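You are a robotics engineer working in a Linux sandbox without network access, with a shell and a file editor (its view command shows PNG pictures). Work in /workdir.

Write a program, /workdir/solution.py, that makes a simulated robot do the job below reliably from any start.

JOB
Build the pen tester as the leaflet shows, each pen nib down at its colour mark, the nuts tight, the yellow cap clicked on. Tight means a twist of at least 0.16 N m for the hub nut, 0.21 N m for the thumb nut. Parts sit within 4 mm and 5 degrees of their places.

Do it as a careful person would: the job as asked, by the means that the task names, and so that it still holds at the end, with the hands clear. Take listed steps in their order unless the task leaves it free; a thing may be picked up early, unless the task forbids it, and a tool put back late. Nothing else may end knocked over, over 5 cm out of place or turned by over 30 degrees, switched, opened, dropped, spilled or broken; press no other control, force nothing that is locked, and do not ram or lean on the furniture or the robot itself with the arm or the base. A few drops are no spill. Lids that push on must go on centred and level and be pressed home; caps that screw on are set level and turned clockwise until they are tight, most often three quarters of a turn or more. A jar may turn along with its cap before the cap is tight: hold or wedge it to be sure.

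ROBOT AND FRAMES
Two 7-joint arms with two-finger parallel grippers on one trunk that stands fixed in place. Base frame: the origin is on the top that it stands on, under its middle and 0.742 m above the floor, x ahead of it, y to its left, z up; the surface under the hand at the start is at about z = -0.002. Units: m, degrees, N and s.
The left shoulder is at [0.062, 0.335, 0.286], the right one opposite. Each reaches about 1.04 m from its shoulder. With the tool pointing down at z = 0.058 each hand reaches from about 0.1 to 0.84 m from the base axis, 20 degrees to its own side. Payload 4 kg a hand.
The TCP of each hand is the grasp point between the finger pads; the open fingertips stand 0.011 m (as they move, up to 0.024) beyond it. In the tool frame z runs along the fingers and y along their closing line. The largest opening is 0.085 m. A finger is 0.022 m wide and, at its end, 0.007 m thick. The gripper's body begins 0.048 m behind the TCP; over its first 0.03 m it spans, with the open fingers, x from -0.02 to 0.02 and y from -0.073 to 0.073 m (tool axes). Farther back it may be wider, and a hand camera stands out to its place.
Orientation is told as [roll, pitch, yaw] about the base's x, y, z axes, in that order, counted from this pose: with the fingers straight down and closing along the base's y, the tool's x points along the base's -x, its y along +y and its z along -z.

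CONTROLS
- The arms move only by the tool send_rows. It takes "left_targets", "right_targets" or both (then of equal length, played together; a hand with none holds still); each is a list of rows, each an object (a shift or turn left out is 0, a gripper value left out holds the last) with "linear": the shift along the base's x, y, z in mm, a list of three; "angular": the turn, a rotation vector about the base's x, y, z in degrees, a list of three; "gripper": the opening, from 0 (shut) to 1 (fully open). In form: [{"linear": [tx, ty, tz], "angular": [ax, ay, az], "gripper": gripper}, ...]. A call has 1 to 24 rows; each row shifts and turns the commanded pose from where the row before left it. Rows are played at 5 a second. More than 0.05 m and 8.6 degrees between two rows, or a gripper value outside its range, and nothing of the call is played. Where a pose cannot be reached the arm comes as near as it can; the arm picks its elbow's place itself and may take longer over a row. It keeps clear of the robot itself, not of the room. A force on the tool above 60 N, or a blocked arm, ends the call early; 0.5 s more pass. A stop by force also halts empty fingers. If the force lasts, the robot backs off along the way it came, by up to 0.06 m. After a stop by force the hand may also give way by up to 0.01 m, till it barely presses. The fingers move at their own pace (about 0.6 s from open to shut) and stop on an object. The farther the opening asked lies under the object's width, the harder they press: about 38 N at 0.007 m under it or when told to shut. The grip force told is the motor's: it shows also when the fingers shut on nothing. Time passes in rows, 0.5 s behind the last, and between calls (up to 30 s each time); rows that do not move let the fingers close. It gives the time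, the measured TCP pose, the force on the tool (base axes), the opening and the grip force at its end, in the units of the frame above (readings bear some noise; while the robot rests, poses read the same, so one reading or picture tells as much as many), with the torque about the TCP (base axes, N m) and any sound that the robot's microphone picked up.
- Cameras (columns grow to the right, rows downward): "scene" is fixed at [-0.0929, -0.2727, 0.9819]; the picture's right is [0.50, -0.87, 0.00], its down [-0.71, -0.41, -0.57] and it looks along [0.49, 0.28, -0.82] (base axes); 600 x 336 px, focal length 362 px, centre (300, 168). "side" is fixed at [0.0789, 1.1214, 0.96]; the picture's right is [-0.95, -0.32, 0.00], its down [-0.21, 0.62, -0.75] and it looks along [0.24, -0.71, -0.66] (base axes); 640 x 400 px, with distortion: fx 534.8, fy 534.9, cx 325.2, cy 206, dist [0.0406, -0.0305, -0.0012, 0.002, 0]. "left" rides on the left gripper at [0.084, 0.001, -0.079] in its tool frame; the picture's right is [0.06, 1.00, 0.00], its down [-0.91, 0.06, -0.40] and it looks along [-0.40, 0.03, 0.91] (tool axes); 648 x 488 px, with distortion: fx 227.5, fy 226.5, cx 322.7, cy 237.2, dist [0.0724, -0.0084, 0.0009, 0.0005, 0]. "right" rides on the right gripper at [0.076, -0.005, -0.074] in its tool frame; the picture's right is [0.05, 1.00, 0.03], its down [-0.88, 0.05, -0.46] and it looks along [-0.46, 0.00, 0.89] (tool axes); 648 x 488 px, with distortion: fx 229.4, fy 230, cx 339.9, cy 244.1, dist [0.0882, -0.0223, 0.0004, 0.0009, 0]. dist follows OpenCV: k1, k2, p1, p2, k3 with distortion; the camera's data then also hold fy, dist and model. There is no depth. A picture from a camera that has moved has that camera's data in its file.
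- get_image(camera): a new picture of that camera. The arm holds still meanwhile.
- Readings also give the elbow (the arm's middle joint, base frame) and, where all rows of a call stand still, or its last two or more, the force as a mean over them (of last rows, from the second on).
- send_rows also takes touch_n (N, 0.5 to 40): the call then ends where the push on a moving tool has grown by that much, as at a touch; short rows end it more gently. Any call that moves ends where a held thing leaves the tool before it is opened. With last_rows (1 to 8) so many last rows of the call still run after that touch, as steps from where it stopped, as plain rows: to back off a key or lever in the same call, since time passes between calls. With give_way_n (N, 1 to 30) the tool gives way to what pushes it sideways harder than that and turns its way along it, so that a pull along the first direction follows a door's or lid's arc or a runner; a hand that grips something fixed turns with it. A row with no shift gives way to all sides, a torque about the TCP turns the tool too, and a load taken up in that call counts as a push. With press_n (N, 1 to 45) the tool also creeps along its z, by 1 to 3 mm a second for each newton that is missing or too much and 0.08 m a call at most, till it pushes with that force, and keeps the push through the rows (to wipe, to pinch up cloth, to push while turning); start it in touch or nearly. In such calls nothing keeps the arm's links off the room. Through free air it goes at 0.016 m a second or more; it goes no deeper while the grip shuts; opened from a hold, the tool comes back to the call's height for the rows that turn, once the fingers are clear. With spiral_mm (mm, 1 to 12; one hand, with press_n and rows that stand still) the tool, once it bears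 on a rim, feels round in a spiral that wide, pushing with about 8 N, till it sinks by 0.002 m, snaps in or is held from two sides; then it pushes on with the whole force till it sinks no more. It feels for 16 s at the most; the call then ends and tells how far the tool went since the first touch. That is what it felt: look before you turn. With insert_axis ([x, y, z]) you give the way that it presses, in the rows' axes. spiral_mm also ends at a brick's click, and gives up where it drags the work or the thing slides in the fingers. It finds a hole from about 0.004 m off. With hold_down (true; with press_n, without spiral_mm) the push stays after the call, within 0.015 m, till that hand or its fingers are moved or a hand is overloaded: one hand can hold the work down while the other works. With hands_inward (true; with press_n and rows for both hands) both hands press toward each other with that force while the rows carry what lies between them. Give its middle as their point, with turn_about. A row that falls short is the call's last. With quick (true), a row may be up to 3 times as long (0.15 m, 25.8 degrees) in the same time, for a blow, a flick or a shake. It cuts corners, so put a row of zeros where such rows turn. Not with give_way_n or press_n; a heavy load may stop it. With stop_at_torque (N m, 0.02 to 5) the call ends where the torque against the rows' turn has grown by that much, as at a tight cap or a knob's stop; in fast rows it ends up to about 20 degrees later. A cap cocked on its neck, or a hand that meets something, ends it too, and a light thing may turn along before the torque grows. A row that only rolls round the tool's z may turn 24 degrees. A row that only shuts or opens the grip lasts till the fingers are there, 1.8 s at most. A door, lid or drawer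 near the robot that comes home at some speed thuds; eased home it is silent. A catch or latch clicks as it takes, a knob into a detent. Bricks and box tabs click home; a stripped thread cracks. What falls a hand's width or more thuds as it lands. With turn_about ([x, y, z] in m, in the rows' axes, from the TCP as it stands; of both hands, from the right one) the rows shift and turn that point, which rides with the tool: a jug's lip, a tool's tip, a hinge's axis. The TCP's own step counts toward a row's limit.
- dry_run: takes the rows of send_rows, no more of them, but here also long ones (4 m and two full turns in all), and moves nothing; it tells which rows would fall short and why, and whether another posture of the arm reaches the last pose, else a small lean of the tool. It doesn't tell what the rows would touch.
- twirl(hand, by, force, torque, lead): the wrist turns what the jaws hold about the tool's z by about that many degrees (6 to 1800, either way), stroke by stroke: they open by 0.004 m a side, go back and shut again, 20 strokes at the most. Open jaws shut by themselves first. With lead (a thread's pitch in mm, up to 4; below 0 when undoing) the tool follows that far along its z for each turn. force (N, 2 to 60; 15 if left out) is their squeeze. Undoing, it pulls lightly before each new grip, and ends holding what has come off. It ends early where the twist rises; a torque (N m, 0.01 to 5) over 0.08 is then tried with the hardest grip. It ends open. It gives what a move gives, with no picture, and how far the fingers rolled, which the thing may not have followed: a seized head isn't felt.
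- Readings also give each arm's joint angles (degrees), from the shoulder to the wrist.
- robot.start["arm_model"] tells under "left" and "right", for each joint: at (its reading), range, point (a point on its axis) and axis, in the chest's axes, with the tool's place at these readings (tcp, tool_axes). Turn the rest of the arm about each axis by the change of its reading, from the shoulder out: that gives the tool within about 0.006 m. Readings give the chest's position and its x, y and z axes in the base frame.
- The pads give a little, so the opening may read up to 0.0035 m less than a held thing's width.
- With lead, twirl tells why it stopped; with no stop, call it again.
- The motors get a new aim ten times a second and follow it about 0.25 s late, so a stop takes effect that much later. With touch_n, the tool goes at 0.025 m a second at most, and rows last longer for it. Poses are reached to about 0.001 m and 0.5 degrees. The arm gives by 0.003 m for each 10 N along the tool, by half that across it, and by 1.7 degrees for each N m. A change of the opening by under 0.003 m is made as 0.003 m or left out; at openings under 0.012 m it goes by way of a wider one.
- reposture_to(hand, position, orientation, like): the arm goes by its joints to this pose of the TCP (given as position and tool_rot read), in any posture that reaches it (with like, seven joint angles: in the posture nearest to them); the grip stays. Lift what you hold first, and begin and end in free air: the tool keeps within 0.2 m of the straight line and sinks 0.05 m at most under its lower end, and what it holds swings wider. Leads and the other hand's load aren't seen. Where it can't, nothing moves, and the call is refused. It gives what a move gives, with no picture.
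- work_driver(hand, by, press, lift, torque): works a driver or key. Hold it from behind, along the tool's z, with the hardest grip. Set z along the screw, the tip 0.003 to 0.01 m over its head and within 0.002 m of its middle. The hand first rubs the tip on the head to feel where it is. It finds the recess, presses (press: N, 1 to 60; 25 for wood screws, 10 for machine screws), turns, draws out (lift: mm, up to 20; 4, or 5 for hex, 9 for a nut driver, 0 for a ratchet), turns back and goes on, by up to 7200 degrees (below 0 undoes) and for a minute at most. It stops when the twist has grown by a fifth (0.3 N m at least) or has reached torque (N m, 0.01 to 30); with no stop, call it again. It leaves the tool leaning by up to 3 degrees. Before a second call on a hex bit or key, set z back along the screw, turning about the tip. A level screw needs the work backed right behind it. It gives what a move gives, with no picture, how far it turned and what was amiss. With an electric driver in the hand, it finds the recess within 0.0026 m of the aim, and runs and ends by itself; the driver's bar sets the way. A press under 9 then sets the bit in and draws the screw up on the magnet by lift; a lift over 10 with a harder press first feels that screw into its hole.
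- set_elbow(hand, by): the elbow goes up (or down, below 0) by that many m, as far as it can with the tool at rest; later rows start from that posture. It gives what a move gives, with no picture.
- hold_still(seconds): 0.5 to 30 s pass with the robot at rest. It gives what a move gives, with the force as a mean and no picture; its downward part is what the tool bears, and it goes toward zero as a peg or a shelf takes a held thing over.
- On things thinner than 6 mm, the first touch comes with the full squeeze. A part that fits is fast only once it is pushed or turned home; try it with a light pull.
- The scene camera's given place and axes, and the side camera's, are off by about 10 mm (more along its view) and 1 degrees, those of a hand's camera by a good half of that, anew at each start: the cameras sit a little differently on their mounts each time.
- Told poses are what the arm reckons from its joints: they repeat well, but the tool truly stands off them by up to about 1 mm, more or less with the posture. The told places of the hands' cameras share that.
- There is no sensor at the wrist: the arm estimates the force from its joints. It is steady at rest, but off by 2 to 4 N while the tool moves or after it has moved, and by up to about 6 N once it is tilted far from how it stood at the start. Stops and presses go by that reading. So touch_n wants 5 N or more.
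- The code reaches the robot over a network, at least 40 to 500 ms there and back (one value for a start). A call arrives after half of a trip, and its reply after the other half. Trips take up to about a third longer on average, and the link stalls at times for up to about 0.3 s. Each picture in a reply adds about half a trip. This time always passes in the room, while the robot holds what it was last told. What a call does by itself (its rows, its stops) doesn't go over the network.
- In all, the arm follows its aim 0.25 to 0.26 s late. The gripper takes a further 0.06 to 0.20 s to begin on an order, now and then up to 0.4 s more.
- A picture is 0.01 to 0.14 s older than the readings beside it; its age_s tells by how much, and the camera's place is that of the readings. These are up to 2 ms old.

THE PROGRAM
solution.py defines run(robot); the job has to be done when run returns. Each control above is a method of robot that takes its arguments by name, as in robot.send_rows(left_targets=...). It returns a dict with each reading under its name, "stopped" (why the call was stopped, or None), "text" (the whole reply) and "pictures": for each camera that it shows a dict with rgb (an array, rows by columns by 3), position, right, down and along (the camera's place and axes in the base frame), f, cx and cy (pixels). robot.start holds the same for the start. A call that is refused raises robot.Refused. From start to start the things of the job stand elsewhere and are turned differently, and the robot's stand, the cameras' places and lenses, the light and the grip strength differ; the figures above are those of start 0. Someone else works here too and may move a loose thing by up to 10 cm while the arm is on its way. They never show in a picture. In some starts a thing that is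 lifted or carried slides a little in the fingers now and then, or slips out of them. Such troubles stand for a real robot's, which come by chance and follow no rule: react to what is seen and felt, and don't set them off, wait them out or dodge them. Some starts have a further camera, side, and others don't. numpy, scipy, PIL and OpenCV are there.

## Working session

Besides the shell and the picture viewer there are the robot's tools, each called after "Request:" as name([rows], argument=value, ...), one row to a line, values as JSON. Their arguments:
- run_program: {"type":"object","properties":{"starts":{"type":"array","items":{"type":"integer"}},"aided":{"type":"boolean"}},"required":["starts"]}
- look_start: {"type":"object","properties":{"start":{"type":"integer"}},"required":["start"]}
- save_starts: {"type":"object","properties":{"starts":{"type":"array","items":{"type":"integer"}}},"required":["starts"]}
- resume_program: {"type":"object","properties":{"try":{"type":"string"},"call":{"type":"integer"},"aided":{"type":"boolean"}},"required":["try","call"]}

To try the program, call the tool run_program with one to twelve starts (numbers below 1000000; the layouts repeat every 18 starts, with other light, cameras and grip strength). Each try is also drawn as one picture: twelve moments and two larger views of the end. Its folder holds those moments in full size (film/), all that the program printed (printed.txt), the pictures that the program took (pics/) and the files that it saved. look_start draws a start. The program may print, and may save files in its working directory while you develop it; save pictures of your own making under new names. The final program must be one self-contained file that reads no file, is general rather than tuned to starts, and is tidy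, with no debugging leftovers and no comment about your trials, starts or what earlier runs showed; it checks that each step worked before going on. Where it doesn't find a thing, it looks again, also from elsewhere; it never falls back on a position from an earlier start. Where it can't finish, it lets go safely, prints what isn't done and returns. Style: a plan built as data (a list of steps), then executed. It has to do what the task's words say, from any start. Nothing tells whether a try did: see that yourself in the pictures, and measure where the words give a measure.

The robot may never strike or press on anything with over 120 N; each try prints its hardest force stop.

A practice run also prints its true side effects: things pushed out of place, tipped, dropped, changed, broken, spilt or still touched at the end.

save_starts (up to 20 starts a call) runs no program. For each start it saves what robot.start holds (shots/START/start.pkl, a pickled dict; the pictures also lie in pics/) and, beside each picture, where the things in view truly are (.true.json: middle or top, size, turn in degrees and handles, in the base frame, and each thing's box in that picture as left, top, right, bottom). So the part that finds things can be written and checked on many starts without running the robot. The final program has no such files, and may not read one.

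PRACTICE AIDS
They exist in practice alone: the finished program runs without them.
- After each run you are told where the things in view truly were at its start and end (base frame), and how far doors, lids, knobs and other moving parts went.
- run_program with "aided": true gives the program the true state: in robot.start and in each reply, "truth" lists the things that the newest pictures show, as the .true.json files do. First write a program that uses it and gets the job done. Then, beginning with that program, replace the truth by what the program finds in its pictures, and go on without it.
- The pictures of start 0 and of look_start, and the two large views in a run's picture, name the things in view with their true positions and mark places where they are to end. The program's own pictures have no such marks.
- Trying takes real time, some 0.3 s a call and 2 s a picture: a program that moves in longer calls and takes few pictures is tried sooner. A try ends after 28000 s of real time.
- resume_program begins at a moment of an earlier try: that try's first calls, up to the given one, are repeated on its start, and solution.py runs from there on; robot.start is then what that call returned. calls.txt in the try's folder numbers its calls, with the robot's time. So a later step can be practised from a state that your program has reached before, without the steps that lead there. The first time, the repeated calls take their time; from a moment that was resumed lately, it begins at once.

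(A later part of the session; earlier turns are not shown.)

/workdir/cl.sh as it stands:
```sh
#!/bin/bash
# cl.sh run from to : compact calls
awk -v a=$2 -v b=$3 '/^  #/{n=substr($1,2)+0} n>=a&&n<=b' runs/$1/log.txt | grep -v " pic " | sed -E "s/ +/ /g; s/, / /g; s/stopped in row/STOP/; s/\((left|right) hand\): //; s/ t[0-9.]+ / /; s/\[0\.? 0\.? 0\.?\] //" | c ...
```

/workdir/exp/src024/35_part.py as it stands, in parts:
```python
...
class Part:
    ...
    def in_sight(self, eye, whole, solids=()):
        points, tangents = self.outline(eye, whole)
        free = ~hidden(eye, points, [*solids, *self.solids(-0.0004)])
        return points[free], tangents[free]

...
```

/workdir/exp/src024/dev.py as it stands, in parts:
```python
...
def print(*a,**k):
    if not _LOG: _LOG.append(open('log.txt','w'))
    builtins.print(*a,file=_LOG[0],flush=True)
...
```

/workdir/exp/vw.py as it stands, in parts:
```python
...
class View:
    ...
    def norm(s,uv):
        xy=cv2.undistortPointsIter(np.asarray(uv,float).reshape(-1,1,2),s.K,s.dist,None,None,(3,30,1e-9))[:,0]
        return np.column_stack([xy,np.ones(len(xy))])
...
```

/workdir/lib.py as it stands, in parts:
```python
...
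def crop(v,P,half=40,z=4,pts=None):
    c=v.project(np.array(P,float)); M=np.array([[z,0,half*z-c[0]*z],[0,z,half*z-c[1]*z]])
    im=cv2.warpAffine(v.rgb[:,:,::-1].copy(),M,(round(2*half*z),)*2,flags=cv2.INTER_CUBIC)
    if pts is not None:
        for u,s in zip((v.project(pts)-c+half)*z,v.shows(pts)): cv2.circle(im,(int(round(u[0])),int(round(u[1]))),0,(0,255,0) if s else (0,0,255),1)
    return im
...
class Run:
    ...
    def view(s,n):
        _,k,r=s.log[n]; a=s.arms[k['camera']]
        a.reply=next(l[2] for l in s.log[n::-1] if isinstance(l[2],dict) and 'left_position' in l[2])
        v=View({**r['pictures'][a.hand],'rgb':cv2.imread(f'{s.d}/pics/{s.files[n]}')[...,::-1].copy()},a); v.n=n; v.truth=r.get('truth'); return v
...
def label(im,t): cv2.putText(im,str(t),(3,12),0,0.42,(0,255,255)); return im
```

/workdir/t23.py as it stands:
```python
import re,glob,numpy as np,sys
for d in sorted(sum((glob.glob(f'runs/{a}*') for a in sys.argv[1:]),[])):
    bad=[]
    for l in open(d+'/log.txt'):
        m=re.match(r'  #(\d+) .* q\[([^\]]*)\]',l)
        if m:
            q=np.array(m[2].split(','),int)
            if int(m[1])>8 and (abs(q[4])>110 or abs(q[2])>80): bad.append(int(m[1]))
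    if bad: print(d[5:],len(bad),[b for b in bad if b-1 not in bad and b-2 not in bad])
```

```bash
cd /workdir && grep -m1 -A28 Traceback runs/025_start25/log.txt | cut -c1-170 | grep -v '\^\^\|~~'; python3 t23.py 025; ./cl.sh 025_start39 735 795 200
```

```text
Traceback (most recent call last):
  File "solution.py", line 2073, in carry_out
    getattr(self, step.action)(*filter(None, step[1:]))
  File "solution.py", line 1912, in fit
    self.search([], [(0.1, 0.24), (0.25, 0.28), (np.inf, 0.33), (np.inf, 0.27)])
  File "solution.py", line 1877, in search
    for doubtful in find_parts(bench, views, True)[:len(bench.missing) + 2]:
  File "solution.py", line 1428, in find_parts
    found += confirmed(sightings(views, model, lean, support.ceiling), views, support, solids)
  File "solution.py", line 1315, in sightings
    score = grid.matches(edges, *outline)
  File "solution.py", line 540, in matches
    np.add.at(kernel, (rows, columns), doubled / np.abs(doubled).sum())
IndexError: index 326 is out of bounds for axis 1 with size 256

===== Step(action='fit', part='bridge', place='spindle') try 2 call 380
  #381 t850.7 l 11 [-41.2  57.6   1.9] [85.0]  -> [0.083, -0.167, 0.158] [0.1, -9.1, 166.0] F[0.0, 1.5, 0.8] M0.1 w0.0851 g0.0 q[83, 36, 2, 86, -11, 62, -62] 
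  #382 t853.0 l 7 [0. 0. 0.] [85.0]  -> [0.0824, -0.1661, 0.1579] [-0.1, 15.0, 120.0] F[-2.7, -0.2, 0.5] M0.08 w0.0851 g0.1 q[92, 27, 0, 104, 14, 37, -42] 
  #383 pic left
  #384 t855.6 l 6 [ 0.9 98.1 49.7] [85.0]  -> [0.084, -0.0682, 0.2079] [0.1, 30.2, 104.8] F[-2.7, 0.2, -1.5] M0.36 w0.0851 g0.0 q[95, 4, 2, 132, 32, 17, -47] 
  #385 pic left
  #386 t859.1 l 11 [ 20.5 -88.    0. ] [85.0]  -> [0.1045, -0.157, 0.2076] [0.1, -3.7, 164.1] F[-0.3, -0.1, 0.3] M-0.11 w0.0851 g0.1 q[87, 30, 7, 85, -7, 67, -62] 
  #387 t861.8 l 9 [ 19.8 -67.7 -51.6] [85.0]  -> [0.124, -0.2244, 0.156] [0.0, -30.2, -149.8] F[-1.4, -0.9, -2.5] M-0.05 w0.0851 g0.0 q[71, 39, 6, 88, -42, 57, -72] 
  #388 pic left
025_start98 1 [524]
 #735 l 8 [ -0.5 1.6 -40. ] {'touch_n': 10} -> [0.459 0.5721 0.1448] [0.1 2.4 -71.9] F[0.5 1.6 -0.7] M-0.1 w0.0304 g0.0 q[-26 31 6 97 -1 52 -76] 
 #736 l 1 [0.0] -> [0.4585 0.5719 0.1448] [-0.1 2.3 -71.5] F[-0.7 1.4 0.4] M-0.14 w0.0168 g40.4 q[-26 31 6 97 -1 52 -77] 
 #737 l 7 [ 0. 0. 64.5] -> [0.4586 0.5724 0.2098] [0.1 2.4 -71.5] F[0.4 0.1 -3.4] M-0.22 w0.0168 g40.4 q[-25 26 7 92 -1 62 -77] 
 #738 l 14 [-103.7 -307. 90.7] -> [0.3551 0.2649 0.2998] [0.2 0.0 -72.6] F[0.4 2.3 -2.9] M-0.14 w0.0168 g39.9 q[6 0 -6 108 0 72 -120] 
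 locate bush [0.2 0.3 0. ] 0.61
 grip ('TRUE' [-1.5 -1.2 -1.6] 2)
 #740 l 10 [-23.8 76.7 -5. ] -> [0.3313 0.3415 0.2944] [0.1 1.1 -72.6] F[-0.2 3.3 -2.5] M-0.09 w0.0168 g40.3 q[-1 -3 1 112 1 71 -106] 
 grip ('TRUE' [-2.1 -1.2 -1.1] 1)
 #742 l 2 [ 0. 0.1 -7. ] -> [0.3314 0.3412 0.2878] [0.1 1.1 -72.7] F[-0.6 2.7 -2.2] M-0.13 w0.0168 g39.6 q[-1 -3 1 113 1 70 -106] 
 #743 l 24 [ 0.2 0.8 -91.5] {'touch_n': 8} -> [0.3317 0.3423 0.198] [0.0 1.1 -72.7] F[0.0 0.0 0.3] M-0.21 w0.0168 g39.7 q[-1 4 1 125 1 51 -106] ["STOP 24 the force on the tool changed by as much as wa
 short -0.3
 #744 l 1 [26.9] -> [0.3317 0.3423 0.1978] [0.0 1.1 -72.7] F[0.1 0.0 -1.3] M-0.22 w0.0264 g0.1 q[-1 4 1 125 1 51 -106] 
 #745 l 4 [ 0.2 -0.7 40. ] -> [0.3315 0.3421 0.2378] [0.1 1.6 -72.6] F[0.0 1.3 -3.5] M-0.24 w0.0264 g0.1 q[0 0 1 120 2 60 -107] 
 #747 l 5 [ 23.9 -76.3 30. ] -> [0.356 0.2652 0.2671] [-0.2 1.4 -72.6] F[0.2 3.5 -1.8] M-0.03 w0.0264 g0.1 q[7 3 -6 111 2 67 -122] 
 locate red pen [-0.4 -0.2 -0.8] 0.47
===== Step(action='fit' part='weight' place='green mark') try 0 call 748
 move total 29.7
 MOVE right [ 0.1651 0.2131 0.0271 10. 0. ] 0 [ 0.3278 0.1943 0.2165 -32.507 0. ] 0
 #749 l 11 [-59.6 207.9 102.2] -> [0.2961 0.4737 0.3701] [-0.4 0.4 -38.6] F[2.4 0.8 -1.6] M-0.21 w0.0264 g0.1 q[-14 -5 16 100 2 86 -112] 
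 #750 l 7 [-171.1 97.8 0. ] -> [0.1256 0.5718 0.3699] [-0.1 -0.4 -5.1] F[0.7 0.5 -2.7] M-0.12 w0.0264 g0.1 q[-31 -12 34 104 6 86 -110] 
 #751 l reposture_to -> [0.1259 0.5718 0.3698] [-0.2 -0.2 -5.0] F[-0.2 1.5 -3.7] M-0.02 w0.0264 g0.0 q[-72 -9 3 103 0 86 -100] 
 #752 r 23 [344.4 205.9 0. ] [44.0] -> [0.4688 -0.3652 0.3697] [-0.1 -0.5 -76.4] F[-2.3 -0.8 -2.2] M0.07 w0.0439 g0.1 q[-13 14 -11 80 3 87 106] 
 #753 r 24 [-225.2 592.6 -34.7] [44.0] -> [0.243 0.2275 0.3338] [-0.2 -0.4 9.6] F[-0.7 0.0 -1.2] M0.02 w0.0439 g0.1 q[61 44 -33 41 23 99 107] 
 #754 r 6 [ 0. 0. -208.2] -> [0.2435 0.2273 0.1263] [-0.2 -0.4 9.6] F[0.9 0.2 -1.3] M-0.06 w0.0439 g0.1 q[57 50 -31 69 26 67 101] 
 #755 r reposture_to -> [0.2439 0.2274 0.127] [-0.1 0.2 10.2] F[-0.1 0.0 -1.8] M0.03 w0.0439 g0.0 q[70 47 -2 70 2 64 118] 
 locate weight [-2.7 1. -0. ] 0.63
 #757 r 7 [-81.5 -13. -60. ] -> [0.1625 0.2144 0.0667] [-0.1 -0.2 10.0] F[-0.1 0.0 0.9] M0.15 w0.0439 g0.0 q[78 47 -2 81 3 52 109] 
 locate weight [-0.1 0.2 0. ] 0.35
 #759 r 8 [ 0. 0. -40.] {'touch_n': 10} -> [0.162 0.2141 0.0268] [-0.1 -0.1 10.0] F[0.0 -0.1 1.3] M0.11 w0.0439 g0.0 q[78 51 -3 83 3 47 108] 
 #760 r 1 [0.0] -> [0.162 0.2142 0.0271] [-0.1 -0.2 10.0] F[0.2 0.0 0.7] M0.13 w0.03 g39.3 q[78 51 -3 83 3 47 108] 
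 #761 r 2 [ 0. 0. 12.] -> [0.1622 0.2144 0.0393] [0.0 -0.2 10.0] F[0.1 -0.1 -3.3] M0.01 w0.03 g39.5 q[78 50 -3 82 3 48 108] 
 #762 r 19 [232.5 -62.5 210. ] -> [0.3953 0.1512 0.2496] [-0.2 -0.3 -32.3] F[-1.2 -0.9 -3.0] M0.15 w0.0296 g40.3 q[59 41 9 57 -6 82 96] 
 locate green pen [-2.4 -0.1 0. ] 0.47
 grip ('TRUE' [-7.5 0.1 12.4] 1)
 #764 r 5 [-69.8 42.9 -5. ] -> [0.325 0.1944 0.2444] [0.1 -0.4 -32.4] F[0.9 1.0 -2.6] M0.16 w0.0296 g39.6 q[67 41 8 58 -5 81 88] 
 grip ('TRUE' [-6.9 -0.6 12.2] 0)
 #766 r 2 [ 0. 0. -7.] -> [0.3251 0.1947 0.2431] [0.3 -0.3 -32.4] F[-0.1 0.5 5.2] M0.21 w0.0296 g40.0 q[67 41 8 58 -5 81 88] 
 #767 r 10 [ 0. -0.3 -25.6] {'touch_n': 8} -> [0.3252 0.1948 0.244] [0.2 -0.2 -32.3] F[0.7 0.5 0.2] M0.17 w0.0296 g39.6 q[67 41 9 58 -6 81 88] ["STOP 5 the force on the tool changed by as much as was 
 short 27.5
 #768 r 1 [-0.1 -0.4 0.1] -> [0.3244 0.1946 0.2431] [-0.4 -0.3 -32.9] F[1.2 -0.1 0.8] M0.19 w0.0296 g39.9 q[68 42 10 57 -6 82 88] 
 #769 r 2 [ 2.2 -0.2 -6. ] -> [0.3265 0.1944 0.2429] [0.1 0.1 -32.2] F[-0.7 -1.2 10.3] M0.11 w0.0296 g39.8 q[67 41 9 58 -6 81 89] 
 #770 r 9 [ 0.1 0. -25.4] {'touch_n': 8} -> [0.3274 0.194 0.2399] [0.0 -0.3 -32.7] F[0.6 -0.1 -1.8] M0.17 w0.0296 g39.9 q[67 41 9 58 -6 81 88] ["STOP 6 the force on the tool changed by as much as was 
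 short 23.4
 #771 r 1 [-0.8 0.4 4.2] -> [0.3264 0.1939 0.2456] [0.1 -0.3 -32.7] F[0.1 0.7 -1.9] M0.16 w0.0296 g39.6 q[67 41 9 58 -6 81 88] 
 #772 r 3 [-2.8 0.5 -8.5] -> [0.3232 0.1945 0.2364] [-0.5 0.0 -32.2] F[-0.4 1.0 -1.7] M0.16 w0.0296 g39.9 q[67 42 9 58 -6 81 88] 
 #773 r 6 [ 0.4 -0.1 -18.9] {'touch_n': 8} -> [0.3242 0.1956 0.2322] [0.2 -0.3 -32.7] F[-0.7 -1.0 -1.4] M0.03 w0.0296 g40.0 q[67 41 8 60 -5 79 87] ["STOP 6 the force on the tool changed by as much as 
 short 15.7
 #774 r 2 [-0.6 -1.2 11.9] -> [0.3232 0.1936 0.2431] [0.2 -0.3 -32.7] F[0.6 0.1 -3.1] M-0.06 w0.0296 g39.7 q[67 41 8 59 -5 81 87] 
 #775 r 2 [ 1.9 2.3 -6. ] -> [0.3248 0.1955 0.2367] [-0.3 0.0 -32.2] F[-0.5 -0.9 -1.2] M0.03 w0.0296 g39.8 q[67 42 8 58 -5 81 88] 
 #776 r 6 [ 0.3 0.4 -19.2] {'touch_n': 8} -> [0.3255 0.1967 0.2317] [0.2 -0.3 -32.7] F[-0.8 0.0 0.0] M0.07 w0.0296 g40.3 q[67 42 8 59 -5 79 87] ["STOP 6 the force on the tool changed by as much as was
 short 15.2
 #777 r 2 [-0.4 -0.8 12.4] -> [0.3255 0.1955 0.2438] [0.0 -0.3 -32.2] F[-0.1 0.1 -1.8] M-0.17 w0.0296 g40.0 q[67 41 8 58 -5 81 88] 
 #778 r 2 [-0.4 -2.6 -6.7] -> [0.3241 0.1927 0.2368] [0.0 -0.3 -32.7] F[1.2 0.8 -1.2] M0.05 w0.0296 g39.8 q[67 41 8 60 -5 80 87] 
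 #779 r 7 [ 1. 0.2 -19.3] {'touch_n': 8} -> [0.3259 0.1937 0.2315] [0.4 0.0 -32.7] F[0.2 1.5 0.8] M0.21 w0.0296 g40.0 q[66 41 7 60 -5 78 87] ["STOP 6 the force on the tool changed by as much as was as
 short 15.0
 #780 r 2 [-0.8 -0.8 12.6] -> [0.3254 0.1921 0.2441] [-0.4 -0.2 -32.2] F[-0.1 0.5 -3.4] M0.15 w0.0296 g39.6 q[66 41 7 58 -5 82 88] 
 #781 r 1 [-0.3 2.3 0. ] -> [0.3242 0.1947 0.2438] [0.0 -0.5 -32.7] F[-0.7 -0.2 -2.4] M0.22 w0.0296 g40.4 q[67 41 7 58 -4 81 87] 
 #782 r 1 [0. 0. 5.] -> [0.3245 0.1944 0.2485] [0.0 -0.5 -32.7] F[0.3 0.2 -3.5] M0.18 w0.0296 g40.0 q[67 41 7 57 -4 82 87] 
fit weight at the green mark: the weight did not go down to its place
===== Step(action='fit' part='weight' place='green mark') try 1 call 782
 #783 r 2 [ 0. 0. 12.] -> [0.3246 0.1946 0.2609] [0.0 -0.5 -32.7] F[0.5 2.2 -3.4] M0.11 w0.0296 g40.0 q[66 41 7 56 -4 84 87] 
 #784 r 12 [-138.3 -123.8 -100.6] -> [0.186 0.0707 0.16] [-0.1 0.4 -63.2] F[0.2 -0.6 -1.2] M-0.03 w0.0296 g39.9 q[79 25 9 105 -6 51 50] 
 #785 r 9 [ -71.1 95.5 -120.7] -> [0.1154 0.1664 0.0416] [-0.3 -0.1 -100.0] F[1.3 -3.1 5.4] M0.12 w0.0296 g40.1 q[94 45 18 95 -19 43 12] 
 grip ('TRUE' [-2.1 0.2 8.3] 41)
 #787 r 3 [-0.3 -0.3 -9.4] -> [0.1155 0.1683 0.0414] [0.0 0.3 -100.2] F[0.0 -4.9 21.5] M0.18 w0.0296 g39.7 q[95 45 18 95 -19 42 12] 
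 #788 r 8 [ -0.4 -2.2 -16.2] {'touch_n': 8} -> [0.116 0.1728 0.0394] [0.1 0.6 -100.1] F[-0.1 0.7 -1.1] M0.03 w0.0296 g39.5 q[95 45 18 95 -18 42 12] ["STOP 6 the force on the tool changed by as much as
 short 12.2
 #789 r 1 [40.0] -> [0.1159 0.1726 0.0395] [0.1 0.6 -100.1] F[-0.4 0.1 0.1] M0.03 w0.04 g0.1 q[95 45 18 95 -18 42 12] 
 #790 r 5 [-0.1 -0.4 40. ] -> [0.1162 0.1722 0.08] [0.1 0.6 -100.1] F[0.2 0.9 -3.1] M0.08 w0.04 g0.0 q[95 41 19 93 -17 47 10] 
 move total 28.8
 MOVE right [ 0.115 0.1657 0.0272 -110. 0. ] 0 [ 0.3278 0.1943 0.2165 -92.507 0. ] 0
 #791 r 5 [-28.5 -81.7 17.2] [44.0] -> [0.0877 0.091 0.0966] [0.1 -0.1 -109.9] F[1.0 -0.9 -0.6] M-0.04 w0.0439 g0.0 q[102 32 23 109 -18 42 1] 
 locate weight [4.3 5.1 0. ] 0.17
fit weight at the green mark: the weight is no longer where it was
===== Step(action='fit' part='weight' place='green mark') try 2 call 792
 #793 r 5 [17.7 24.6 59.7] [85.0] -> [0.1056 0.1151 0.1564] [-0.2 14.7 -105.0] F[-1.9 1.5 -0.9] M0.02 w0.0852 g0.0 q[103 21 23 115 -13 31 2] 
 #795 r reposture_to -> [0.1059 0.1152 0.1564] [-0.1 14.8 -105.0] F[-1.0 2.6 -1.2] M0.03 w0.0852 g0.1 q[85 21 -1 115 6 30 -15] 
```

```bash
cd /workdir && awk '/^  #/{n=substr($1,2)+0} n>=792 && !/^  #/ && !/move total/ && !/=====/{printf "%d %s\n",n,$0}' runs/025_start39/log.txt | sed -E 's/ +/ /g' | awk '/short/{printf " s%s",$3; next} {printf "\n%s", $0}' | cut -c1-170 | head -150
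```

```text
792 locate weight [4.3 5.1 0. ] 0.17
792 fit weight at the green mark: the weight is no longer where it was
797 cand weight 0.7 [0.1192 0.1743 0.0099] 0 True True
797 cand weight 0.3 [0.1181 0.1739 0.0099] 0 False False
797 MOVE right [ 0.1192 0.1743 0.0272 -180. 0. ] 0 [ 0.3278 0.1943 0.2165 137.493 0. ] 0
800 locate weight [-1. -0.3 -0. ] 0.43
802 locate weight [ 0.3 0. -0. ] 0.76
807 locate green pen [-3.1 -0.9 -0. ] 0.26
807 grip ('TRUE', [1.3, 0.3, -0.2], 0)
809 grip ('TRUE', [0.9, 0.5, 0.8], 0) s14.7 s15.2 s14.4 s14.6 s14.6
826 fit weight at the green mark: the weight did not go down to its place
831 grip ('TRUE', [0.4, 0.5, 0.1], 0) s-0.3
835 MOVE right [ 0.115 0.1657 0.0272 -100. 0. ] 0 [ 0.3278 0.1943 0.2165 -82.507 0. ] 0
837 locate weight [ 1. 0.5 -0. ] 0.71
839 locate weight [-0.5 0.5 0. ] 0.46
845 locate green pen [-3.6 1.9 -0. ] 0.25
845 grip ('TRUE', [-0.5, 0.3, 0.6], 0)
847 grip ('TRUE', [-0.4, 0.1, 1.0], 0) s14.6 s14.8 s14.4 s14.3 s14.4
864 fit weight at the green mark: the weight did not go down to its place
868 grip ('TRUE', [-0.3, 0.1, -0.0], 0) s-0.2
872 MOVE right [ 0.115 0.1657 0.0272 -100. 0. ] 0 [ 0.3278 0.1943 0.2165 -162.507 0. ] 0
874 locate weight [ 0.8 0.9 -0. ] 0.68
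876 locate weight [-0.1 0. -0. ] 0.44
882 locate green pen [-2.7 0.4 -0. ] 0.27
882 grip ('TRUE', [-0.1, 0.4, 0.8], 0)
884 grip ('TRUE', [-0.1, 0.1, 0.1], 0) s14.7 s14.5 s13.9 s14.3 s14.3
901 fit weight at the green mark: the weight did not go down to its place
908 grip ('TRUE', [-0.1, -0.8, 4.1], 2) s3.0
912 MOVE right [ 0.115 0.1657 0.0272 40. 0. ] 0 [ 0.3278 0.1943 0.2165 17.493 0. ] 0
914 locate weight [ 0. 0.6 -0. ] 0.72
916 locate weight [ 0.2 0.3 -0. ] 0.36
920 fit weight at the green mark: the weight slipped out of the fingers
969 cand weight 0.43 [ 0.0899 -0.1708 0.0116] 90 True True
982 MOVE right [ 0.0043 0.1064 0.028 -120. -5. ] 0 [ 0.3282 0.1963 0.2174 -102.507 -5. ] 0
990 locate weight [-5.2 -0.9 0. ] 0.43
992 locate weight [ 0.1 0.3 -0. ] 0.49
1000 locate green pen [0.7 3.1 0. ] 0.19
1000 grip ('TRUE', [-0.7, -0.1, 0.8], 0)
1002 grip ('TRUE', [0.2, 0.4, 1.3], 0) s14.9 s14.9 s14.7 s14.5 s15.3
1019 fit weight at the green mark: the weight did not go down to its place
1023 grip ('TRUE', [0.1, 0.3, -0.1], 2) s0.3
1027 MOVE right [ 0.115 0.1657 0.0272 -130. 0. ] 0 [ 0.3278 0.1943 0.2165 -142.507 0. ] 0
1029 locate weight [ 0.2 0.1 -0. ] 0.68
1031 locate weight [-0.2 0.2 0. ] 0.44
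1036 locate green pen [-2.8 1. -0. ] 0.25
1036 grip ('TRUE', [-0.4, 0.4, 0.4], 0)
1038 grip ('TRUE', [-0.2, 0.4, -0.3], 0) s14.2 s13.9 s13.9 s13.6 s14.2
1055 fit weight at the green mark: the weight did not go down to its place
1062 grip ('TRUE', [0.3, -0.9, 0.8], 5) s0.9
1066 MOVE right [ 0.115 0.1657 0.0272 -20. 0. ] 0 [ 0.3278 0.1943 0.2165 -52.507 0. ] 0
1069 locate weight [0. 0.2 0. ] 0.45
1071 locate weight [0.4 0.2 0. ] 0.35
1076 locate green pen [-5.1 1. -0. ] 0.27
1076 grip ('TRUE', [-0.6, -0.0, 0.4], 0)
1078 grip ('TRUE', [-0.2, -0.5, 0.3], 0) s14.3 s14.6 s14.1 s14.3 s13.8
1095 fit weight at the green mark: the weight did not go down to its place
1099 grip ('TRUE', [0.2, -1.1, -0.0], 0) s-0.2
1103 MOVE right [0.115 0.1657 0.0272 0. 0. ] 0 [ 0.3278 0.1943 0.2165 -12.507 0. ] 0
1105 locate weight [-0.3 0.2 -0. ] 0.7
1107 locate weight [ 0.1 -0.1 0. ] 0.34
1112 locate green pen [-5.9 0.2 -0. ] 0.33
1112 grip ('TRUE', [0.7, -0.7, 1.0], 0)
1114 grip ('TRUE', [0.3, 0.0, 1.5], 0) s14.3 s14.6 s12.5 s7.0 s7.4
1131 fit weight at the green mark: the weight did not go down to its place
1134 grip ('TRUE', [-0.4, -0.4, 1.0], 12) s2.3
1138 MOVE right [ 0.115 0.1657 0.0272 40. 0. ] 0 [ 0.3278 0.1943 0.2165 -22.507 0. ] 0
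1140 locate weight [-1. 1. -0.] 0.71
1142 locate weight [-0.2 -0. -0. ] 0.35
1148 locate green pen [-3.7 2.3 0. ] 0.56
1148 grip ('TRUE', [0.5, 0.2, 0.5], 0)
1150 grip ('TRUE', [0.1, -0.7, 1.1], 0) s1.1
1157 locate weight [ 0.3 -0.4 0.5] 0.44
1157 MOVE left [ 0.0553 0.6042 0.0279 -80. -5. ] 0 [ 0.3323 0.3018 0.2174 -122.507 -5. ] 0
1164 locate weight [-0.6 -1.1 -0. ] 0.64
1166 locate weight [-0.8 1. -0. ] 0.59
1172 locate blue pen [0.4 0.5 0. ] 0.5
1172 grip ('TRUE', [-1.7, -0.3, -0.3], 0)
1174 grip ('TRUE', [-2.1, -0.1, 0.2], 0) s0.9
1181 locate weight [ 0.7 1.1 -0.7] 0.42
1181 MOVE left [ 0.0899 -0.1708 0.0223 -2.547 0. ] 90 [ 0.2166 -0.2591 0.0227 -150. 0. ] 90
1188 locate weight [ 1.4 -2.2 -0. ] 0.43
1190 locate weight [-1. -0.4 -0. ] 0.35
1195 fit weight at the red mark: the weight slipped out of the fingers
1203 cand weight 0.41 [ 0.0659 -0.1757 0.0098] 180 True True
1203 cand weight 0.31 [ 0.0662 -0.1771 0.0099] 180 False False
1203 MOVE left [ 0.0779 -0.1778 0.0231 -10. 50. ] 180 [ 0.3272 -0.0466 0.0243 -150. -40. ] 90
1205 locate weight [-0.6 0.2 -0. ] 0.37
1207 locate weight [-0.7 -0.2 0. ] 0.51
1215 grip ('TRUE', [-1.5, 0.4, 1.8], 90) s-0.6
1219 MOVE left [ 0.2994 -0.0627 0.0227 -150. 50. ] 90 [ 0.3316 0.3525 0.218 -92.507 -40. ] 0
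1228 locate weight [ 1.6 -2.3 -0. ] 0.4
1230 locate weight [ 0.1 -0. -0. ] 0.38
1237 fit weight at the red mark: the weight slipped out of the fingers
1248 DOUBT weight
1283 DOUBT weight
1287 DOUBT weight
1374 DOUBT weight
1462 DOUBT weight
1466 fit weight at the red mark: the weight was not found
1473 cand weight 0.27 [ 0.3319 -0.0089 0.012 ] 90 True True
1479 MOVE right [ 0.3443 -0.0237 0.0216 -50.1147 55. ] 90 [ 0.334 0.3327 0.2185 107.493 -35. ] 0
1487 locate weight [-1.1 -0.3 0. ] 0.34
1489 locate weight [0. 0.7 0. ] 0.12
1498 locate red pen [ 0.5 -3.1 -0. ] 0.48
1498 grip ('TRUE', [4.7, -0.4, 6.3], 93)
1500 grip ('TRUE', [3.5, -0.4, 5.0], 92) s23.3 s23.5 s23.2 s23.4 s23.8
1517 fit weight at the red mark: the weight did not go down to its place
1521 grip ('TRUE', [2.3, 0.2, 5.5], 92) s8.0
1525 MOVE left [ 0.257 -0.0207 0.0272 150. 0. ] 0 [ 0.3312 0.3419 0.2165 -92.507 0. ] 0
1535 locate weight [0.2 0. 0. ] 0.12
1535 fit weight at the red mark: the weight is no longer where it was
1541 DOUBT weight
1581 DOUBT weight
1636 DOUBT weight
1641 cand weight 0.28 [ 0.2635 -0.0203 0.0099] 0 True True
1732 DOUBT weight
1740 cand weight 0.25 [ 0.2594 -0.02 0.0099] 0 True True
1740 MOVE left [ 0.2594 -0.02 0.0272 150. 0. ] 0 [ 0.3312 0.3419 0.2165 -92.507 0. ] 0
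1752 locate weight [ 3. -1.6 -0. ] 0.18
1752 fit weight at the red mark: the weight is no longer where it was
1758 DOUBT weight
1793 DOUBT weight
1907 fit weight at the red mark: the weight was not found
1908 Not done: fit weight at the red mark
```

```bash
cd /workdir && cat src/35_part.py
```

```text
# ---------------------------------------------------------------------------
# Parts
# ---------------------------------------------------------------------------

def colour_is(tones, colour):
    """Which tones are nearer to this colour than to any other, with the benefit of the doubt. Orange counts as red."""
    tones = 0.8 * tones + 0.2 * np.array(COLOURS[colour]) + [0.12 * (colour == "pale"), 0.0, 0.0]
    gaps = [np.linalg.norm((tones - other) * [0.5, 1, 0.7], axis=-1) for other in COLOURS.values()]
    return np.argmin(gaps, 0) == list(COLOURS).index(colour)


class Part:
    """A part of the kit. `top` is the middle of its top face and its z axis points out of that face."""

    def __init__(self, name, scale, top, axes=np.eye(3)):
        colour, self.kind = name.split() if name.endswith(" pen") else (None, name)
        self.name, self.scale, self.shape = name, scale, KINDS[self.kind]
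        self.top, self.axes = np.array(top, float), np.array(axes, float)
        self.colour = colour or self.shape.colour
        radii, ends = scale * np.array(self.shape.body).T
        self.sections = list(zip(radii, [0.0, *ends], ends))
        self.radius, self.height = radii[0], ends[-1]
        self.reversible = self.shape.top == self.shape.bottom
        self.blind_bore = scale * np.array(self.shape.bottom[len(self.shape.top):])

    def put(self, top, axes):
        return Part(self.name, self.scale, top, axes)

    def along(self, top, axis):
        return self.put(top, Solid.rod(top, top + axis, 0).axes)

    def moved(self, shift, turn=(0.0, 0.0, 0.0)):
        return self.put(self.top + shift, cv2.Rodrigues(np.array(turn, float))[0] @ self.axes)

    def flipped(self):
        return self.put(self.below(self.height), self.axes * [1, -1, -1])

    def resting(self, place, yaw, lean):
        """The part resting on a level support, its middle over the place."""
        part = self.put(place, turned(yaw, lean))
        return part.moved(place - [*part.middle[:2], part.lowest])

    def below(self, depth):
        return self.top - depth * self.axes[:, 2]

    @property
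    def middle(self):
        return self.below(self.height / 2)

    @property
    def lean(self):
        return math.degrees(math.acos(np.clip(self.axes[2, 2], -1, 1)))

    @property
    def yaw(self):
        return bearing(self.axes[:, 1]) - 90

    @property
    def lowest(self):
        return min(self.below(depth)[2] - radius * math.sin(math.radians(self.lean))
                   for radius, *depths in self.sections for depth in depths)

    @property
    def lies(self):
        return 30 < self.lean < 150

    @property
    def fallen(self):
        return self.lean > 30

    @property
    def lying_lean(self):
        return 80.0 if self.kind == "bush" else 90.0

    def leans(self, fallen):
        """The leans at which it stands by itself, or lies as well."""
        standing = [] if self.kind == "pen" else [0.0] if self.reversible or self.kind == "plate" else [0.0, 180.0]
        return standing + [self.lying_lean] * (fallen and self.kind not in ("plate", "bridge"))

    def same(self, other):
        return self.kind == other.kind and np.linalg.norm(self.middle - other.middle) < 0.012

    def core(self):
        """Points along its length."""
        half = self.axes[:, 0] * BRIDGE_LENGTH * self.scale / 2 if self.kind == "bridge" else self.top - self.middle
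        return np.linspace(self.middle - half, self.middle + half, 60)

    @property
    def width(self):
        """For a part in the tool frame: how far apart it keeps the fingers."""
        return self.height if abs(self.axes[1, 2]) > 0.7 else 2 * self.radius

    @property
    def seat_slant(self):
        """How far the hand may be tilted when it fits the part."""
        return 2400 * self.shape.grip

    def by_sides(self, slant):
        """The part in the tool frame, gripped so that it is upright when the hand is tilted by `slant`."""
        sine, cosine = math.sin(math.radians(slant)), math.cos(math.radians(slant))
        reach = self.shape.grip * self.scale * (2 if self.kind == "bush" and abs(slant) > self.seat_slant else 1)
        depth = (self.sections[0][2] / 2 if abs(cosine) < 0.3
                 else reach - PAD * abs(sine) if cosine > 0 else 0.0025 + PAD * abs(sine))
        past = (min(self.radius - 0.002, 0.013) - PAD * abs(cosine)) * (abs(sine) > 0.3)
        axes = TOOL_DOWN @ turned(0, -slant)
        return self.put(tip_depth(2 * self.radius) * UP + axes @ [past * np.sign(sine), 0, depth], axes)

    def by_ends(self, yaw):
        part = self.put(np.zeros(3), turned(yaw, 90))
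        return part.moved((tip_depth(self.height) - 0.3 * self.sections[-1][0]) * UP - part.middle)

    def bite(self):
        """For a part in the tool frame: how far inside the pads' edges it bears on them."""
        line = np.linspace(self.below(0.001), self.below(self.sections[0][2] - 0.001), 40)
        inside = np.minimum(tip_depth(self.width) - line[:, 2], PAD - np.abs(line[:, 0])).max()
        return inside + 0.3 * self.radius * (abs(self.axes[1, 2]) > 0.7 or self.kind == "bridge")

    def grips(self):
        """All the ways to hold it."""
        grips = [self.by_sides(slant) for slant in range(-180, 180, 5)]
        if self.kind == "bridge":
            return grips + [grip.put(grip.top, grip.axes * [-1, -1, 1]) for grip in grips]
        offsets = (0, -0.004, 0.004, -0.007, 0.007)
        pairs = [(grip, grip.moved(off * grip.axes[:, 0])) for grip in grips for off in offsets[1:]]
        grips += [aside for grip, aside in pairs if abs(grip.axes[0, 2]) < 0.2 or aside.bite() > grip.bite() + 0.0012]
        if self.height < FULL_OPENING - 0.003:
            grips += [self.by_ends(yaw).moved([off, 0, 0]) for yaw in (-90, 90) for off in offsets]
        return [grip for grip in grips if grip.bite() > 0.001]

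    def hand_poses(self, grip):
        """The poses at which a hand with that grip has the part just here."""
        x, y, z = grip.axes[:, 2]
        slant, pitch = np.degrees([math.atan2(x, -z), math.atan2(-self.axes[2, 0], self.axes[2, 2])])
        if abs(y) > 0.7:
            turns, tilts = -math.copysign(90, y), np.arange(-30, 31, 5) if self.lies else np.zeros(0)
        elif self.kind == "bridge":
            turns, tilts = np.array([180 * (grip.axes[1, 1] < 0)]), slant + pitch * np.sign(grip.axes[1, 1])
        elif 3 < self.lean < 177:
            turns, tilts = np.array([0, 180]), slant + np.array([pitch, -pitch])
        else:
            turns, tilts = np.arange(0, 360, 10), slant + self.lean
        return pose_for(self.middle, grip.middle, wrap(self.yaw + turns), wrap(tilts))

    def has_room(self, solids):
        return all(solid.distance(self.middle) > 0.45 * min(self.radius, self.height / 2) for solid in solids)

    def solids(self, margin=0.0):
        if self.kind == "bridge":
            half = np.array([BRIDGE_LENGTH * self.scale / 2, self.radius, self.height / 2])
            return [Solid(self.middle, half + margin, 0, self.axes)]
        return [Solid(self.below((a + b) / 2), (0, 0, (b - a) / 2 + margin), radius + margin, self.axes)
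                for radius, a, b in self.sections]

    def balls(self):
        """Balls [x, y, z, radius] that fill the part."""
        if self.kind == "bridge":
            points = rectangle(self.middle, self.axes, BRIDGE_LENGTH * self.scale, 2 * self.radius - 0.012)[0]
            return np.column_stack([points, np.full(len(points), self.height / 2)])[::3]
        rings = [circle(self.below(depth), ring, self.axes, 3 + int(ring / 0.003))[0]
                 for radius, a, b in self.sections for depth in np.arange(b - 0.003, a, -0.02)
                 for ring in np.linspace(radius - 0.003, 0, 2 + int(radius / 0.04))]
        return np.array([(*point, 0.003) for ring in rings for point in ring])

    def face(self, upper=True):
        """The edges on its top or its bottom face."""
        centre = self.below(0.0 if upper else self.height)
        if self.kind == "bridge":
            holes = [circle(centre + x * self.scale * self.axes[:, 0], radius * self.scale, self.axes, 24)
                     for x, radius in BRIDGE_HOLES]
            return joined([rectangle(centre, self.axes, BRIDGE_LENGTH * self.scale, 2 * self.radius), *holes])
        return joined([circle(centre, radius * self.scale, self.axes, count) for radius, count
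                       in zip(self.shape.top if upper else self.shape.bottom, (48, 32))] or [np.zeros((2, 0, 3))])

    def sides(self, eye):
        """The edges of its round body: each section's two flanks as seen from the eye, and its rims."""
        edges, axis = [], self.axes[:, 2]
        toward = eye - self.top - axis * ((eye - self.top) @ axis)
        for radius, a, b in self.sections:
            near = min(0.95, radius / max(np.linalg.norm(toward), 1e-6))
            for side in (-1, 1):
                out = radius * (near * unit(toward) + side * math.sqrt(1 - near ** 2) * np.cross(axis, unit(toward)))
                edges.append(segment(self.below(a) + out, self.below(b) + out, 2 + round((b - a) / self.scale / 0.002)))
            if a == 0 and b < self.height:
                edges.append(circle(self.below(b), radius, self.axes, 32))
        return joined(edges)

    def outline(self, eye, whole):
        """Edges to look for: those of the whole part, or just the clear ones on its upper side."""
        edges = [circle(self.below(depth * self.scale), radius * self.scale, self.axes, 48 + int(500 * radius))
                 for radius, depth in LEDGES.get(self.kind, ())]
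        if whole and self.kind not in ("bridge", "plate"):
            edges += [self.face(self.lean >= 90), self.sides(eye)]
            edges += [circle(self.below(depth * self.scale), self.radius, self.axes)
                      for depth in BANDS.get(self.kind, ())]
        return joined([self.face(self.lean < 90), *edges])

    def skin(self):
        """Points of its surface that show its colour, and the surface's normals there."""
        radius, _, end = self.sections[0]
        axis, out = self.axes[:, 2], circle(0, 1, self.axes, 16)[0]
        if self.kind == "pen":
            return joined((self.below(share * end) + radius * out, out) for share in (0.08, 0.13, 0.18, 0.23))
        rings = [(self.top + 0.8 * radius * out, axis + 0 * out),
                 (self.below(self.height) + 0.8 * self.sections[-1][0] * out, -axis + 0 * out)]
        return joined(rings * (self.kind != "wheel")
                      + [(self.below(share * end) + radius * out, out) for share in (0.35, 0.65)])

    def tones(self, views, solids=()):
        """The tones of the skin that faces the cameras."""
        points, normals = self.skin()
        return np.concatenate([view.tones(points)[((unit(view.eye - points) * normals).sum(1) > 0.25)
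                                                  & view.shows(points) & ~hidden(view.eye, points, solids)]
                               for view in views])

    def in_sight(self, eye, whole, solids=()):
        points, tangents = self.outline(eye, whole)
        free = ~hidden(eye, points, [*solids, *self.solids(-0.0004)])
        return points[free], tangents[free]

    def spots(self):
        """A few points that have to be in sight for the part to be recognised."""
        face = self.face(self.lean < 90)[0]
        return (self.middle + self.skin()[0][::4]) / 2 if self.lies or not len(face) else face[::4]

    def best_views(self, views, solids=(), count=3):
        """The nearest views that have it in plain sight."""
        spots = self.spots()
        good = (view for view in sorted(views, key=lambda view: np.linalg.norm(view.eye - self.middle))
                if unit(view.eye - self.middle)[2] > 0.4 and view.shows(spots).mean() > 0.6
                and (view.shows(spots) & ~hidden(view.eye, spots, solids)).mean() > 0.6)
        return list(itertools.islice(good, count))

    def nudged(self, views, reach, frame=np.eye(3), whole=None, solids=(), step=0.0007):
        """The part at the shift, within `reach` along each of the frame's axes, that suits the pictures best."""
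        ticks = [step * np.arange(-round(far / step), round(far / step) + 1) for far in reach]
        shifts = np.array(list(itertools.product(*ticks))) @ frame.T
        score = -0.06 * np.linalg.norm(shifts, axis=1) / max(reach)
        for view in views:
            points, tangents = self.in_sight(view.eye, self.fallen if whole is None else whole, solids)
            if len(points) > 8:
                score += view.edge_score(points + shifts[:, None], tangents) / len(views)
        return self.moved(shifts[score.argmax()])

    def fitted(self, views, spread, frame=np.eye(3), whole=None, solids=(), reaches=(3, 2, 1.5, 1)):
        """The part laid onto the pictures' edges; `spread` limits its shifts and turns along the frame's axes."""
        whole = self.fallen if whole is None else whole
        change, _ = fit_outline(
            views, lambda p, eye: self.moved(frame @ p[:3], frame @ p[3:]).outline(eye, whole),
            np.zeros(6), np.maximum(spread, 1e-7), reaches, [*solids, *self.solids(-0.0004)])
        return self.moved(frame @ change[:3], frame @ change[3:])

    def sunk(self, view):
        """For a part in the fingers: how far the hand's camera clearly shows it to have slid down."""
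        points, tangents = self.in_sight(view.eye, True)
        rims, sinks = np.abs(tangents[:, 2]) < 0.9, np.arange(-0.002, 0.016, 0.0005)
        aside = 0.0005 * np.array(list(itertools.product(range(-2, 3), range(-1, 2), [0]))) @ view.tool.T
        scores = view.edge_score(points[rims] + (aside - sinks[:, None, None] * UP)[:, :, None], tangents[rims]).max(1)
        return sinks[scores.argmax()] * (scores.max() > 1.4 * max(0.05, scores[sinks < 0.002].max()) + 0.05)

    def swung(self, view):
        """For a pen in the fingers: the pen at the lean at which the picture shows its barrel's colour to end."""
        def colour(pen, depth):
            out = circle(0, 1, pen.axes)[0]
            points = pen.below(depth * self.scale) + self.radius * out[np.argsort(out @ (view.eye - pen.top))[-16:]]
            return np.mean(view.tones(points) @ COLOURS[self.colour]) if view.shows(points).all() else np.nan

        pens = [self.moved(0, turn * view.tool[:, 1]) for turn in np.linspace(-0.05, 0.05, 51)]
        fades = np.nan_to_num([colour(pen, BARREL[1] - 0.002) - colour(pen, BARREL[1] + 0.002) for pen in pens])
        return pens[fades.argmax()] if fades.max() > 0.08 else self

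    def edge_score(self, view, whole, solids=()):
        points, tangents = self.in_sight(view.eye, whole, solids)
        return view.edge_score(points, tangents) if len(points) > 8 else 0.0

    def reversed_in(self, views):
        """Whether the pictures show its flange or its blind bore at the other end."""
        if self.kind == "bush" and not self.lies:
            rim = circle(self.below(self.height * self.fallen), self.shape.top[0] * self.scale)
            flange_up = np.mean([view.edge_score(*rim) for view in views])
            return flange_up > 0.42 if self.fallen else flange_up < 0.24
        shifts, votes = 0.0006 * np.array(list(itertools.product((-1, 0, 1), repeat=3))), 0.0
        for view, radius, side in itertools.product(views, self.blind_bore, (-1, 1)):
            end = self.middle + side * (self.top - self.middle)
            points, tangents = circle(end, radius, self.axes)
            facing = max(0.0, side * unit(view.eye - end) @ self.axes[:, 2] - 0.25) * view.shows(points).all()
            votes += side * facing * (view.edge_score(points + shifts[:, None], tangents).max() - 0.22)
        return votes > 0.015

    def likeness(self, views, solids=()):
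        """How surely the pictures show this part just here and this way up, from about 0 to 1."""
        if not views:
            return 0.0
        shape = np.mean([self.edge_score(view, self.fallen, solids) for view in views])
        for radius in self.blind_bore:
            on_top = [view.edge_score(*circle(self.top, radius, self.axes))
                      * (unit(view.eye - self.top) @ self.axes[:, 2] > 0.3) for view in views]
            shape -= 0.5 * max(0.0, np.mean(on_top))
        fitting = colour_is(self.tones(views, solids), self.colour)
        return shape * min(1.0, (2 * fitting.sum() + 1) / (len(fitting) + 1))
```

```bash
cd /workdir && cat > t45.py <<'E'
from lib import *
R=Run('025_start39'); ims=[]
for k,n,part,seen,ns in R.notes:
    if k=='locate' and part.name=='green pen' and n>750:
        v=R.view(ns[0]); T=[t for t in v.truth if t['name']=='test pen' and np.linalg.norm(t['centre']-part.middle)<0.02]
        print(n,part.top,seen.top,[(t['centre'],t['tilt']) for t in T])
        ims+=[label(crop(v,part.top,22,5),n),crop(v,part.top,22,5,seen.in_sight(v.eye,False)[0])]
ims+=[ims[0]*0]*(-len(ims)%6)
cv2.imwrite('view/a.png',np.vstack([np.hstack(ims[i:i+6]) for i in range(0,len(ims),6)]))
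E
python3 t45.py; cat src/45_search.py
```

```text
763 [0.3278 0.1943 0.2019] [0.3254 0.1942 0.2019] [([0.325, 0.193, 0.128], 0)]
807 [0.3278 0.1943 0.2019] [0.3247 0.1934 0.2019] [([0.324, 0.193, 0.127], 6)]
845 [0.3278 0.1943 0.2019] [0.3242 0.1962 0.2019] [([0.324, 0.193, 0.127], 7)]
882 [0.3278 0.1943 0.2019] [0.3251 0.1946 0.2019] [([0.324, 0.193, 0.127], 7)]
1000 [0.3278 0.1943 0.2019] [0.3285 0.1974 0.2019] [([0.324, 0.193, 0.127], 7)]
1036 [0.3278 0.1943 0.2019] [0.3249 0.1952 0.2019] [([0.324, 0.193, 0.127], 7)]
1076 [0.3278 0.1943 0.2019] [0.3227 0.1953 0.2019] [([0.324, 0.193, 0.127], 7)]
1112 [0.3278 0.1943 0.2019] [0.3219 0.1945 0.2019] [([0.324, 0.193, 0.127], 8)]
1148 [0.3278 0.1943 0.2019] [0.3241 0.1965 0.2019] [([0.324, 0.193, 0.128], 2)]
# ---------------------------------------------------------------------------
# Finding parts in pictures
# ---------------------------------------------------------------------------

def sightings(views, model, lean, level):
    """Places where one of the pictures may show the model resting at that lean on that level, best first."""
    first = model.resting(level * UP, 0, lean)
    reach = BRIDGE_LENGTH / 2 if model.kind == "bridge" else first.lies * max(model.height / 2, 0.015)
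    yaws = np.linspace(0, 360, 1 + int(1400 * reach), endpoint=False)
    shapes = [model.resting(level * UP, yaw, lean) for yaw in yaws]
    z = first.middle[2] if first.lies else level + model.height
    outlines = [shape.in_sight((z + 0.3) * UP, shape.lies) for shape in shapes]
    found = []
    for view in views:
        half = np.clip(0.38, 1.1 * (view.eye[2] - z), 1.8 * (view.eye[2] - z))
        if half < 0.05:
            continue
        grid = Grid(view.eye, (half, half), half / (127 if reach > 0.03 else 255))
        edges = grid.edges(view, z)
        best, which = np.zeros(edges.shape, np.float32), np.zeros(edges.shape, int)
        for number, outline in enumerate(outlines):
            score = grid.matches(edges, *outline)
            which[score > best], best = number, np.maximum(best, score)
        for row, column in np.argwhere((best == cv2.dilate(best, np.ones((15, 15)))) & (best > 0.17)):
            found.append((best[row, column], shapes[which[row, column]].moved(grid.points(column, row, 0.0)), view))
    scores, places = np.array([item[0] for item in found]), np.array([item[1].middle for item in found])

    def backing(item):
        return item[0] + np.sort(scores[np.linalg.norm(places - item[1].middle, axis=1) < 0.004])[-2:].sum()

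    return [item[1:] for item in sorted(found, key=backing, reverse=True)[:1000]]


def confirmed(sighted, views, support, solids, most=24, rise=0.0002):
    """The sightings over the support that hold up in further pictures, as (likeness, part)."""
    tried, found = [], []
    for part, view in sighted:
        if (len(tried) == most or any(np.linalg.norm(part.top - top) < 0.005 for top in tried)
                or support.distance(np.array([*part.middle[:2], support.centre[2]])) > 0
                or not part.has_room(solids) or part.likeness([view]) < 0.15):
            continue
        tried.append(part.top)
        best = part.best_views(views, solids)
        if len(best) > 1:
            turn = 0.1 * (part.lies or part.kind == "bridge")
            part = part.nudged(best, (0.003, 0.003, 0), solids=solids) if part.lies else part
            part = part.fitted(best, [0.002, 0.002, rise, 0, 0, turn], solids=solids)
            wrong = part.reversed_in(part.best_views(views, solids, 8 if part.lies else 3))
            found.append((part.likeness(best, solids), part.flipped() if wrong else part))
        else:
            found.append((min(SURE, 0.7 * part.likeness(best, solids)), part))
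    return found


def barrels(view, colour):
    """The eye and the rays to both ends of each long patch of that colour, which print may cut in two."""
    mask = colour_is(np.log(view.smooth + 8) @ TONES - view.table_tone, colour).astype(np.uint8)
    mask = cv2.morphologyEx(mask, cv2.MORPH_OPEN, None)
    blobs = cv2.findContours(mask, cv2.RETR_EXTERNAL, cv2.CHAIN_APPROX_SIMPLE)[0]
    for pair in itertools.combinations_with_replacement(sorted(blobs, key=cv2.contourArea)[-5:], 2):
        centre, sides, turn = cv2.minAreaRect(np.concatenate(pair))
        if 3 * min(sides) < max(sides) < 11 * min(sides):
            along = max(sides) / 2 * heading(turn + 90 * (sides[0] < sides[1]))[:2]
            yield view.eye, view.rays(np.array([centre - along, centre + along])) @ view.place(view.fix)[1].T


def toppled_pens(views, model, solids):
    """The pen at any slant, from where two pictures show the ends of its barrel, as (likeness, part)."""
    start, end = model.scale * np.array(BARREL)
    patches, guesses, found = [patch for view in views[-30:] for patch in barrels(view, model.colour)], [], []
    for (first, (eye, rays)), way in itertools.product(itertools.combinations(patches, 2), (1, -1)):
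        ends, gaps, angles = meet(*first, eye, rays[::way])
        miss = np.abs(gaps).sum() + abs(np.linalg.norm(ends[0] - ends[1]) - end + start)
        if angles.min() > 0.2 and miss < 0.015:
            guesses.append((miss, ends))
    for _, ends in sorted(guesses, key=lambda guess: guess[0])[:6]:
        for axis in unit(ends - ends[::-1]):
            pen = model.along(ends.mean(0) + axis * (start + end) / 2, axis)
            best = pen.best_views(views, solids, 4)
            if len(best) > 1:
                pen = pen.fitted(best, [0.003] * 3 + [0.05] * 3, solids=solids, reaches=(6, 4, 3, 2, 1.5, 1))
                axis = unit(pen.axes[:, 2] * [1, 1, abs(pen.lean - 90) > 4])
                found.append((pen.likeness(best, solids), pen.along(pen.middle + axis * pen.height / 2, axis)))
    return found


def propped_up(views, model, bench, solids):
    """The plate or the bridge leaning on something, from its hub or its holes at any height, as (likeness, part)."""
    views = sorted(views, key=lambda view: np.linalg.norm(view.eye - model.top))[:10]
    ring, seen, rings = Part("hub" if model.kind == "plate" else "hole", model.scale, model.top), [], []
    for level in bench.level + np.arange(0.01, 0.14, 0.008):
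        seen += confirmed(sightings(views, ring, 0, level)[:80], views, bench.table, solids, 8, 0.004)
    for likeness, part in sorted(seen, key=lambda item: -item[0]):
        if likeness > SURE / 2 and all(np.linalg.norm(part.top - top) > 0.008 for top in rings):
            rings.append(part.top)
    ticks, guesses, found = np.radians(np.arange(-36, 37, 3)), [], []
    if model.kind == "plate":
        guesses = [[model.put(top, np.eye(3)).moved(0, (x, y, 0)) for x in ticks for y in ticks] for top in rings[:4]]
    else:
        holes = itertools.combinations([x * model.scale for x, _ in BRIDGE_HOLES[1:4]], 2)
        for (first, second), (a, b) in itertools.product(holes, itertools.permutations(rings[:16], 2)):
            if abs(np.linalg.norm(b - a) - second + first) < 0.003:
                way = unit(b - a)
                bridge = model.put(a - first * way, turned(bearing(way), -math.degrees(math.asin(way[2]))))
                guesses.append([bridge.moved(0, roll * way) for roll in ticks])
    for parts in guesses:
        best = parts[len(parts) // 2].best_views(views, solids, 4)
        if len(best) > 1:
            part = max(parts, key=lambda part: sum(view.edge_score(*part.outline(view.eye, False)) for view in best))
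            part = part.fitted(best, [0.002] * 3 + [0.05] * 3, solids=solids, reaches=(5, 3, 2, 1.5, 1))
            found.append((part.likeness(best, solids),
                          part.along(part.top, part.axes[:, 2]) if model.kind == "plate" else part))
    return found


def on_its_pin(seat, rise, views, solids):
    """The part at its seat or caught up to `rise` over it, as (likeness, part)."""
    low, best = -seat.shape.proud - 0.002, seat.best_views(views, solids)
    if len(best) < 2:
        return []
    aside = 0.002 + seat.shape.sway
    part = seat.moved((rise + low) / 2 * UP).nudged(best, (aside, aside, (rise - low) / 2), solids=solids)
    return [(part.likeness(best, solids), part)]


def find_parts(bench, views, fallen, sure=SURE):
    """Enter the missing parts that the pictures show, standing or `fallen` as well. Returns the doubtful ones."""
    solids, found = bench.solids(), []
    for model in {part.name: part for part in bench.missing}.values():
        if model.kind == "pen":
            found += confirmed(sightings(views, model, 0, bench.level + RACK_FLOOR * bench.scale), views,
                               bench.table, [solid for solid in solids if solid not in bench.rack])
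            found += toppled_pens(views, model, solids) if fallen else []
        for support, lean in itertools.product(bench.supports(model) if fallen else [bench.table], model.leans(fallen)):
            found += confirmed(sightings(views, model, lean, support.ceiling), views, support, solids)
        if bench.seat and bench.seat.name == model.name:
            found += on_its_pin(bench.seat, bench.rise(bench.seat) - HOVER, views, solids)
        plain = any(likeness > 1.5 * SURE and part.name == model.name for likeness, part in found)
        if fallen and not plain and model.kind in ("plate", "bridge"):
            found += propped_up(views, model, bench, solids)
    entered, doubtful = [], []
    for likeness, part in sorted(found, key=lambda item: -item[0] * (0.85 if item[1].lean > 150 else 1)):
        wanted = [model for model in bench.missing if model.name == part.name]
        if likeness > 0.25: print('   cand', part.name, round(likeness, 2), part.middle, round(part.lean), bool(wanted), part.has_room(entered))  # DEV
        if likeness > SURE / 2 and wanted and part.has_room(entered):
            entered += part.solids()
            rivals = sum(other.name == part.name for other in doubtful)
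            if likeness > min(sure, 0.82 * SURE if part.lies else SURE) and rivals < len(wanted):
                bench.missing.remove(min(wanted, key=lambda model: np.linalg.norm(model.top - part.top)))
                bench.loose.append(part)
            else:
                doubtful.append(part)
    bench.find_rack()
    return doubtful
```

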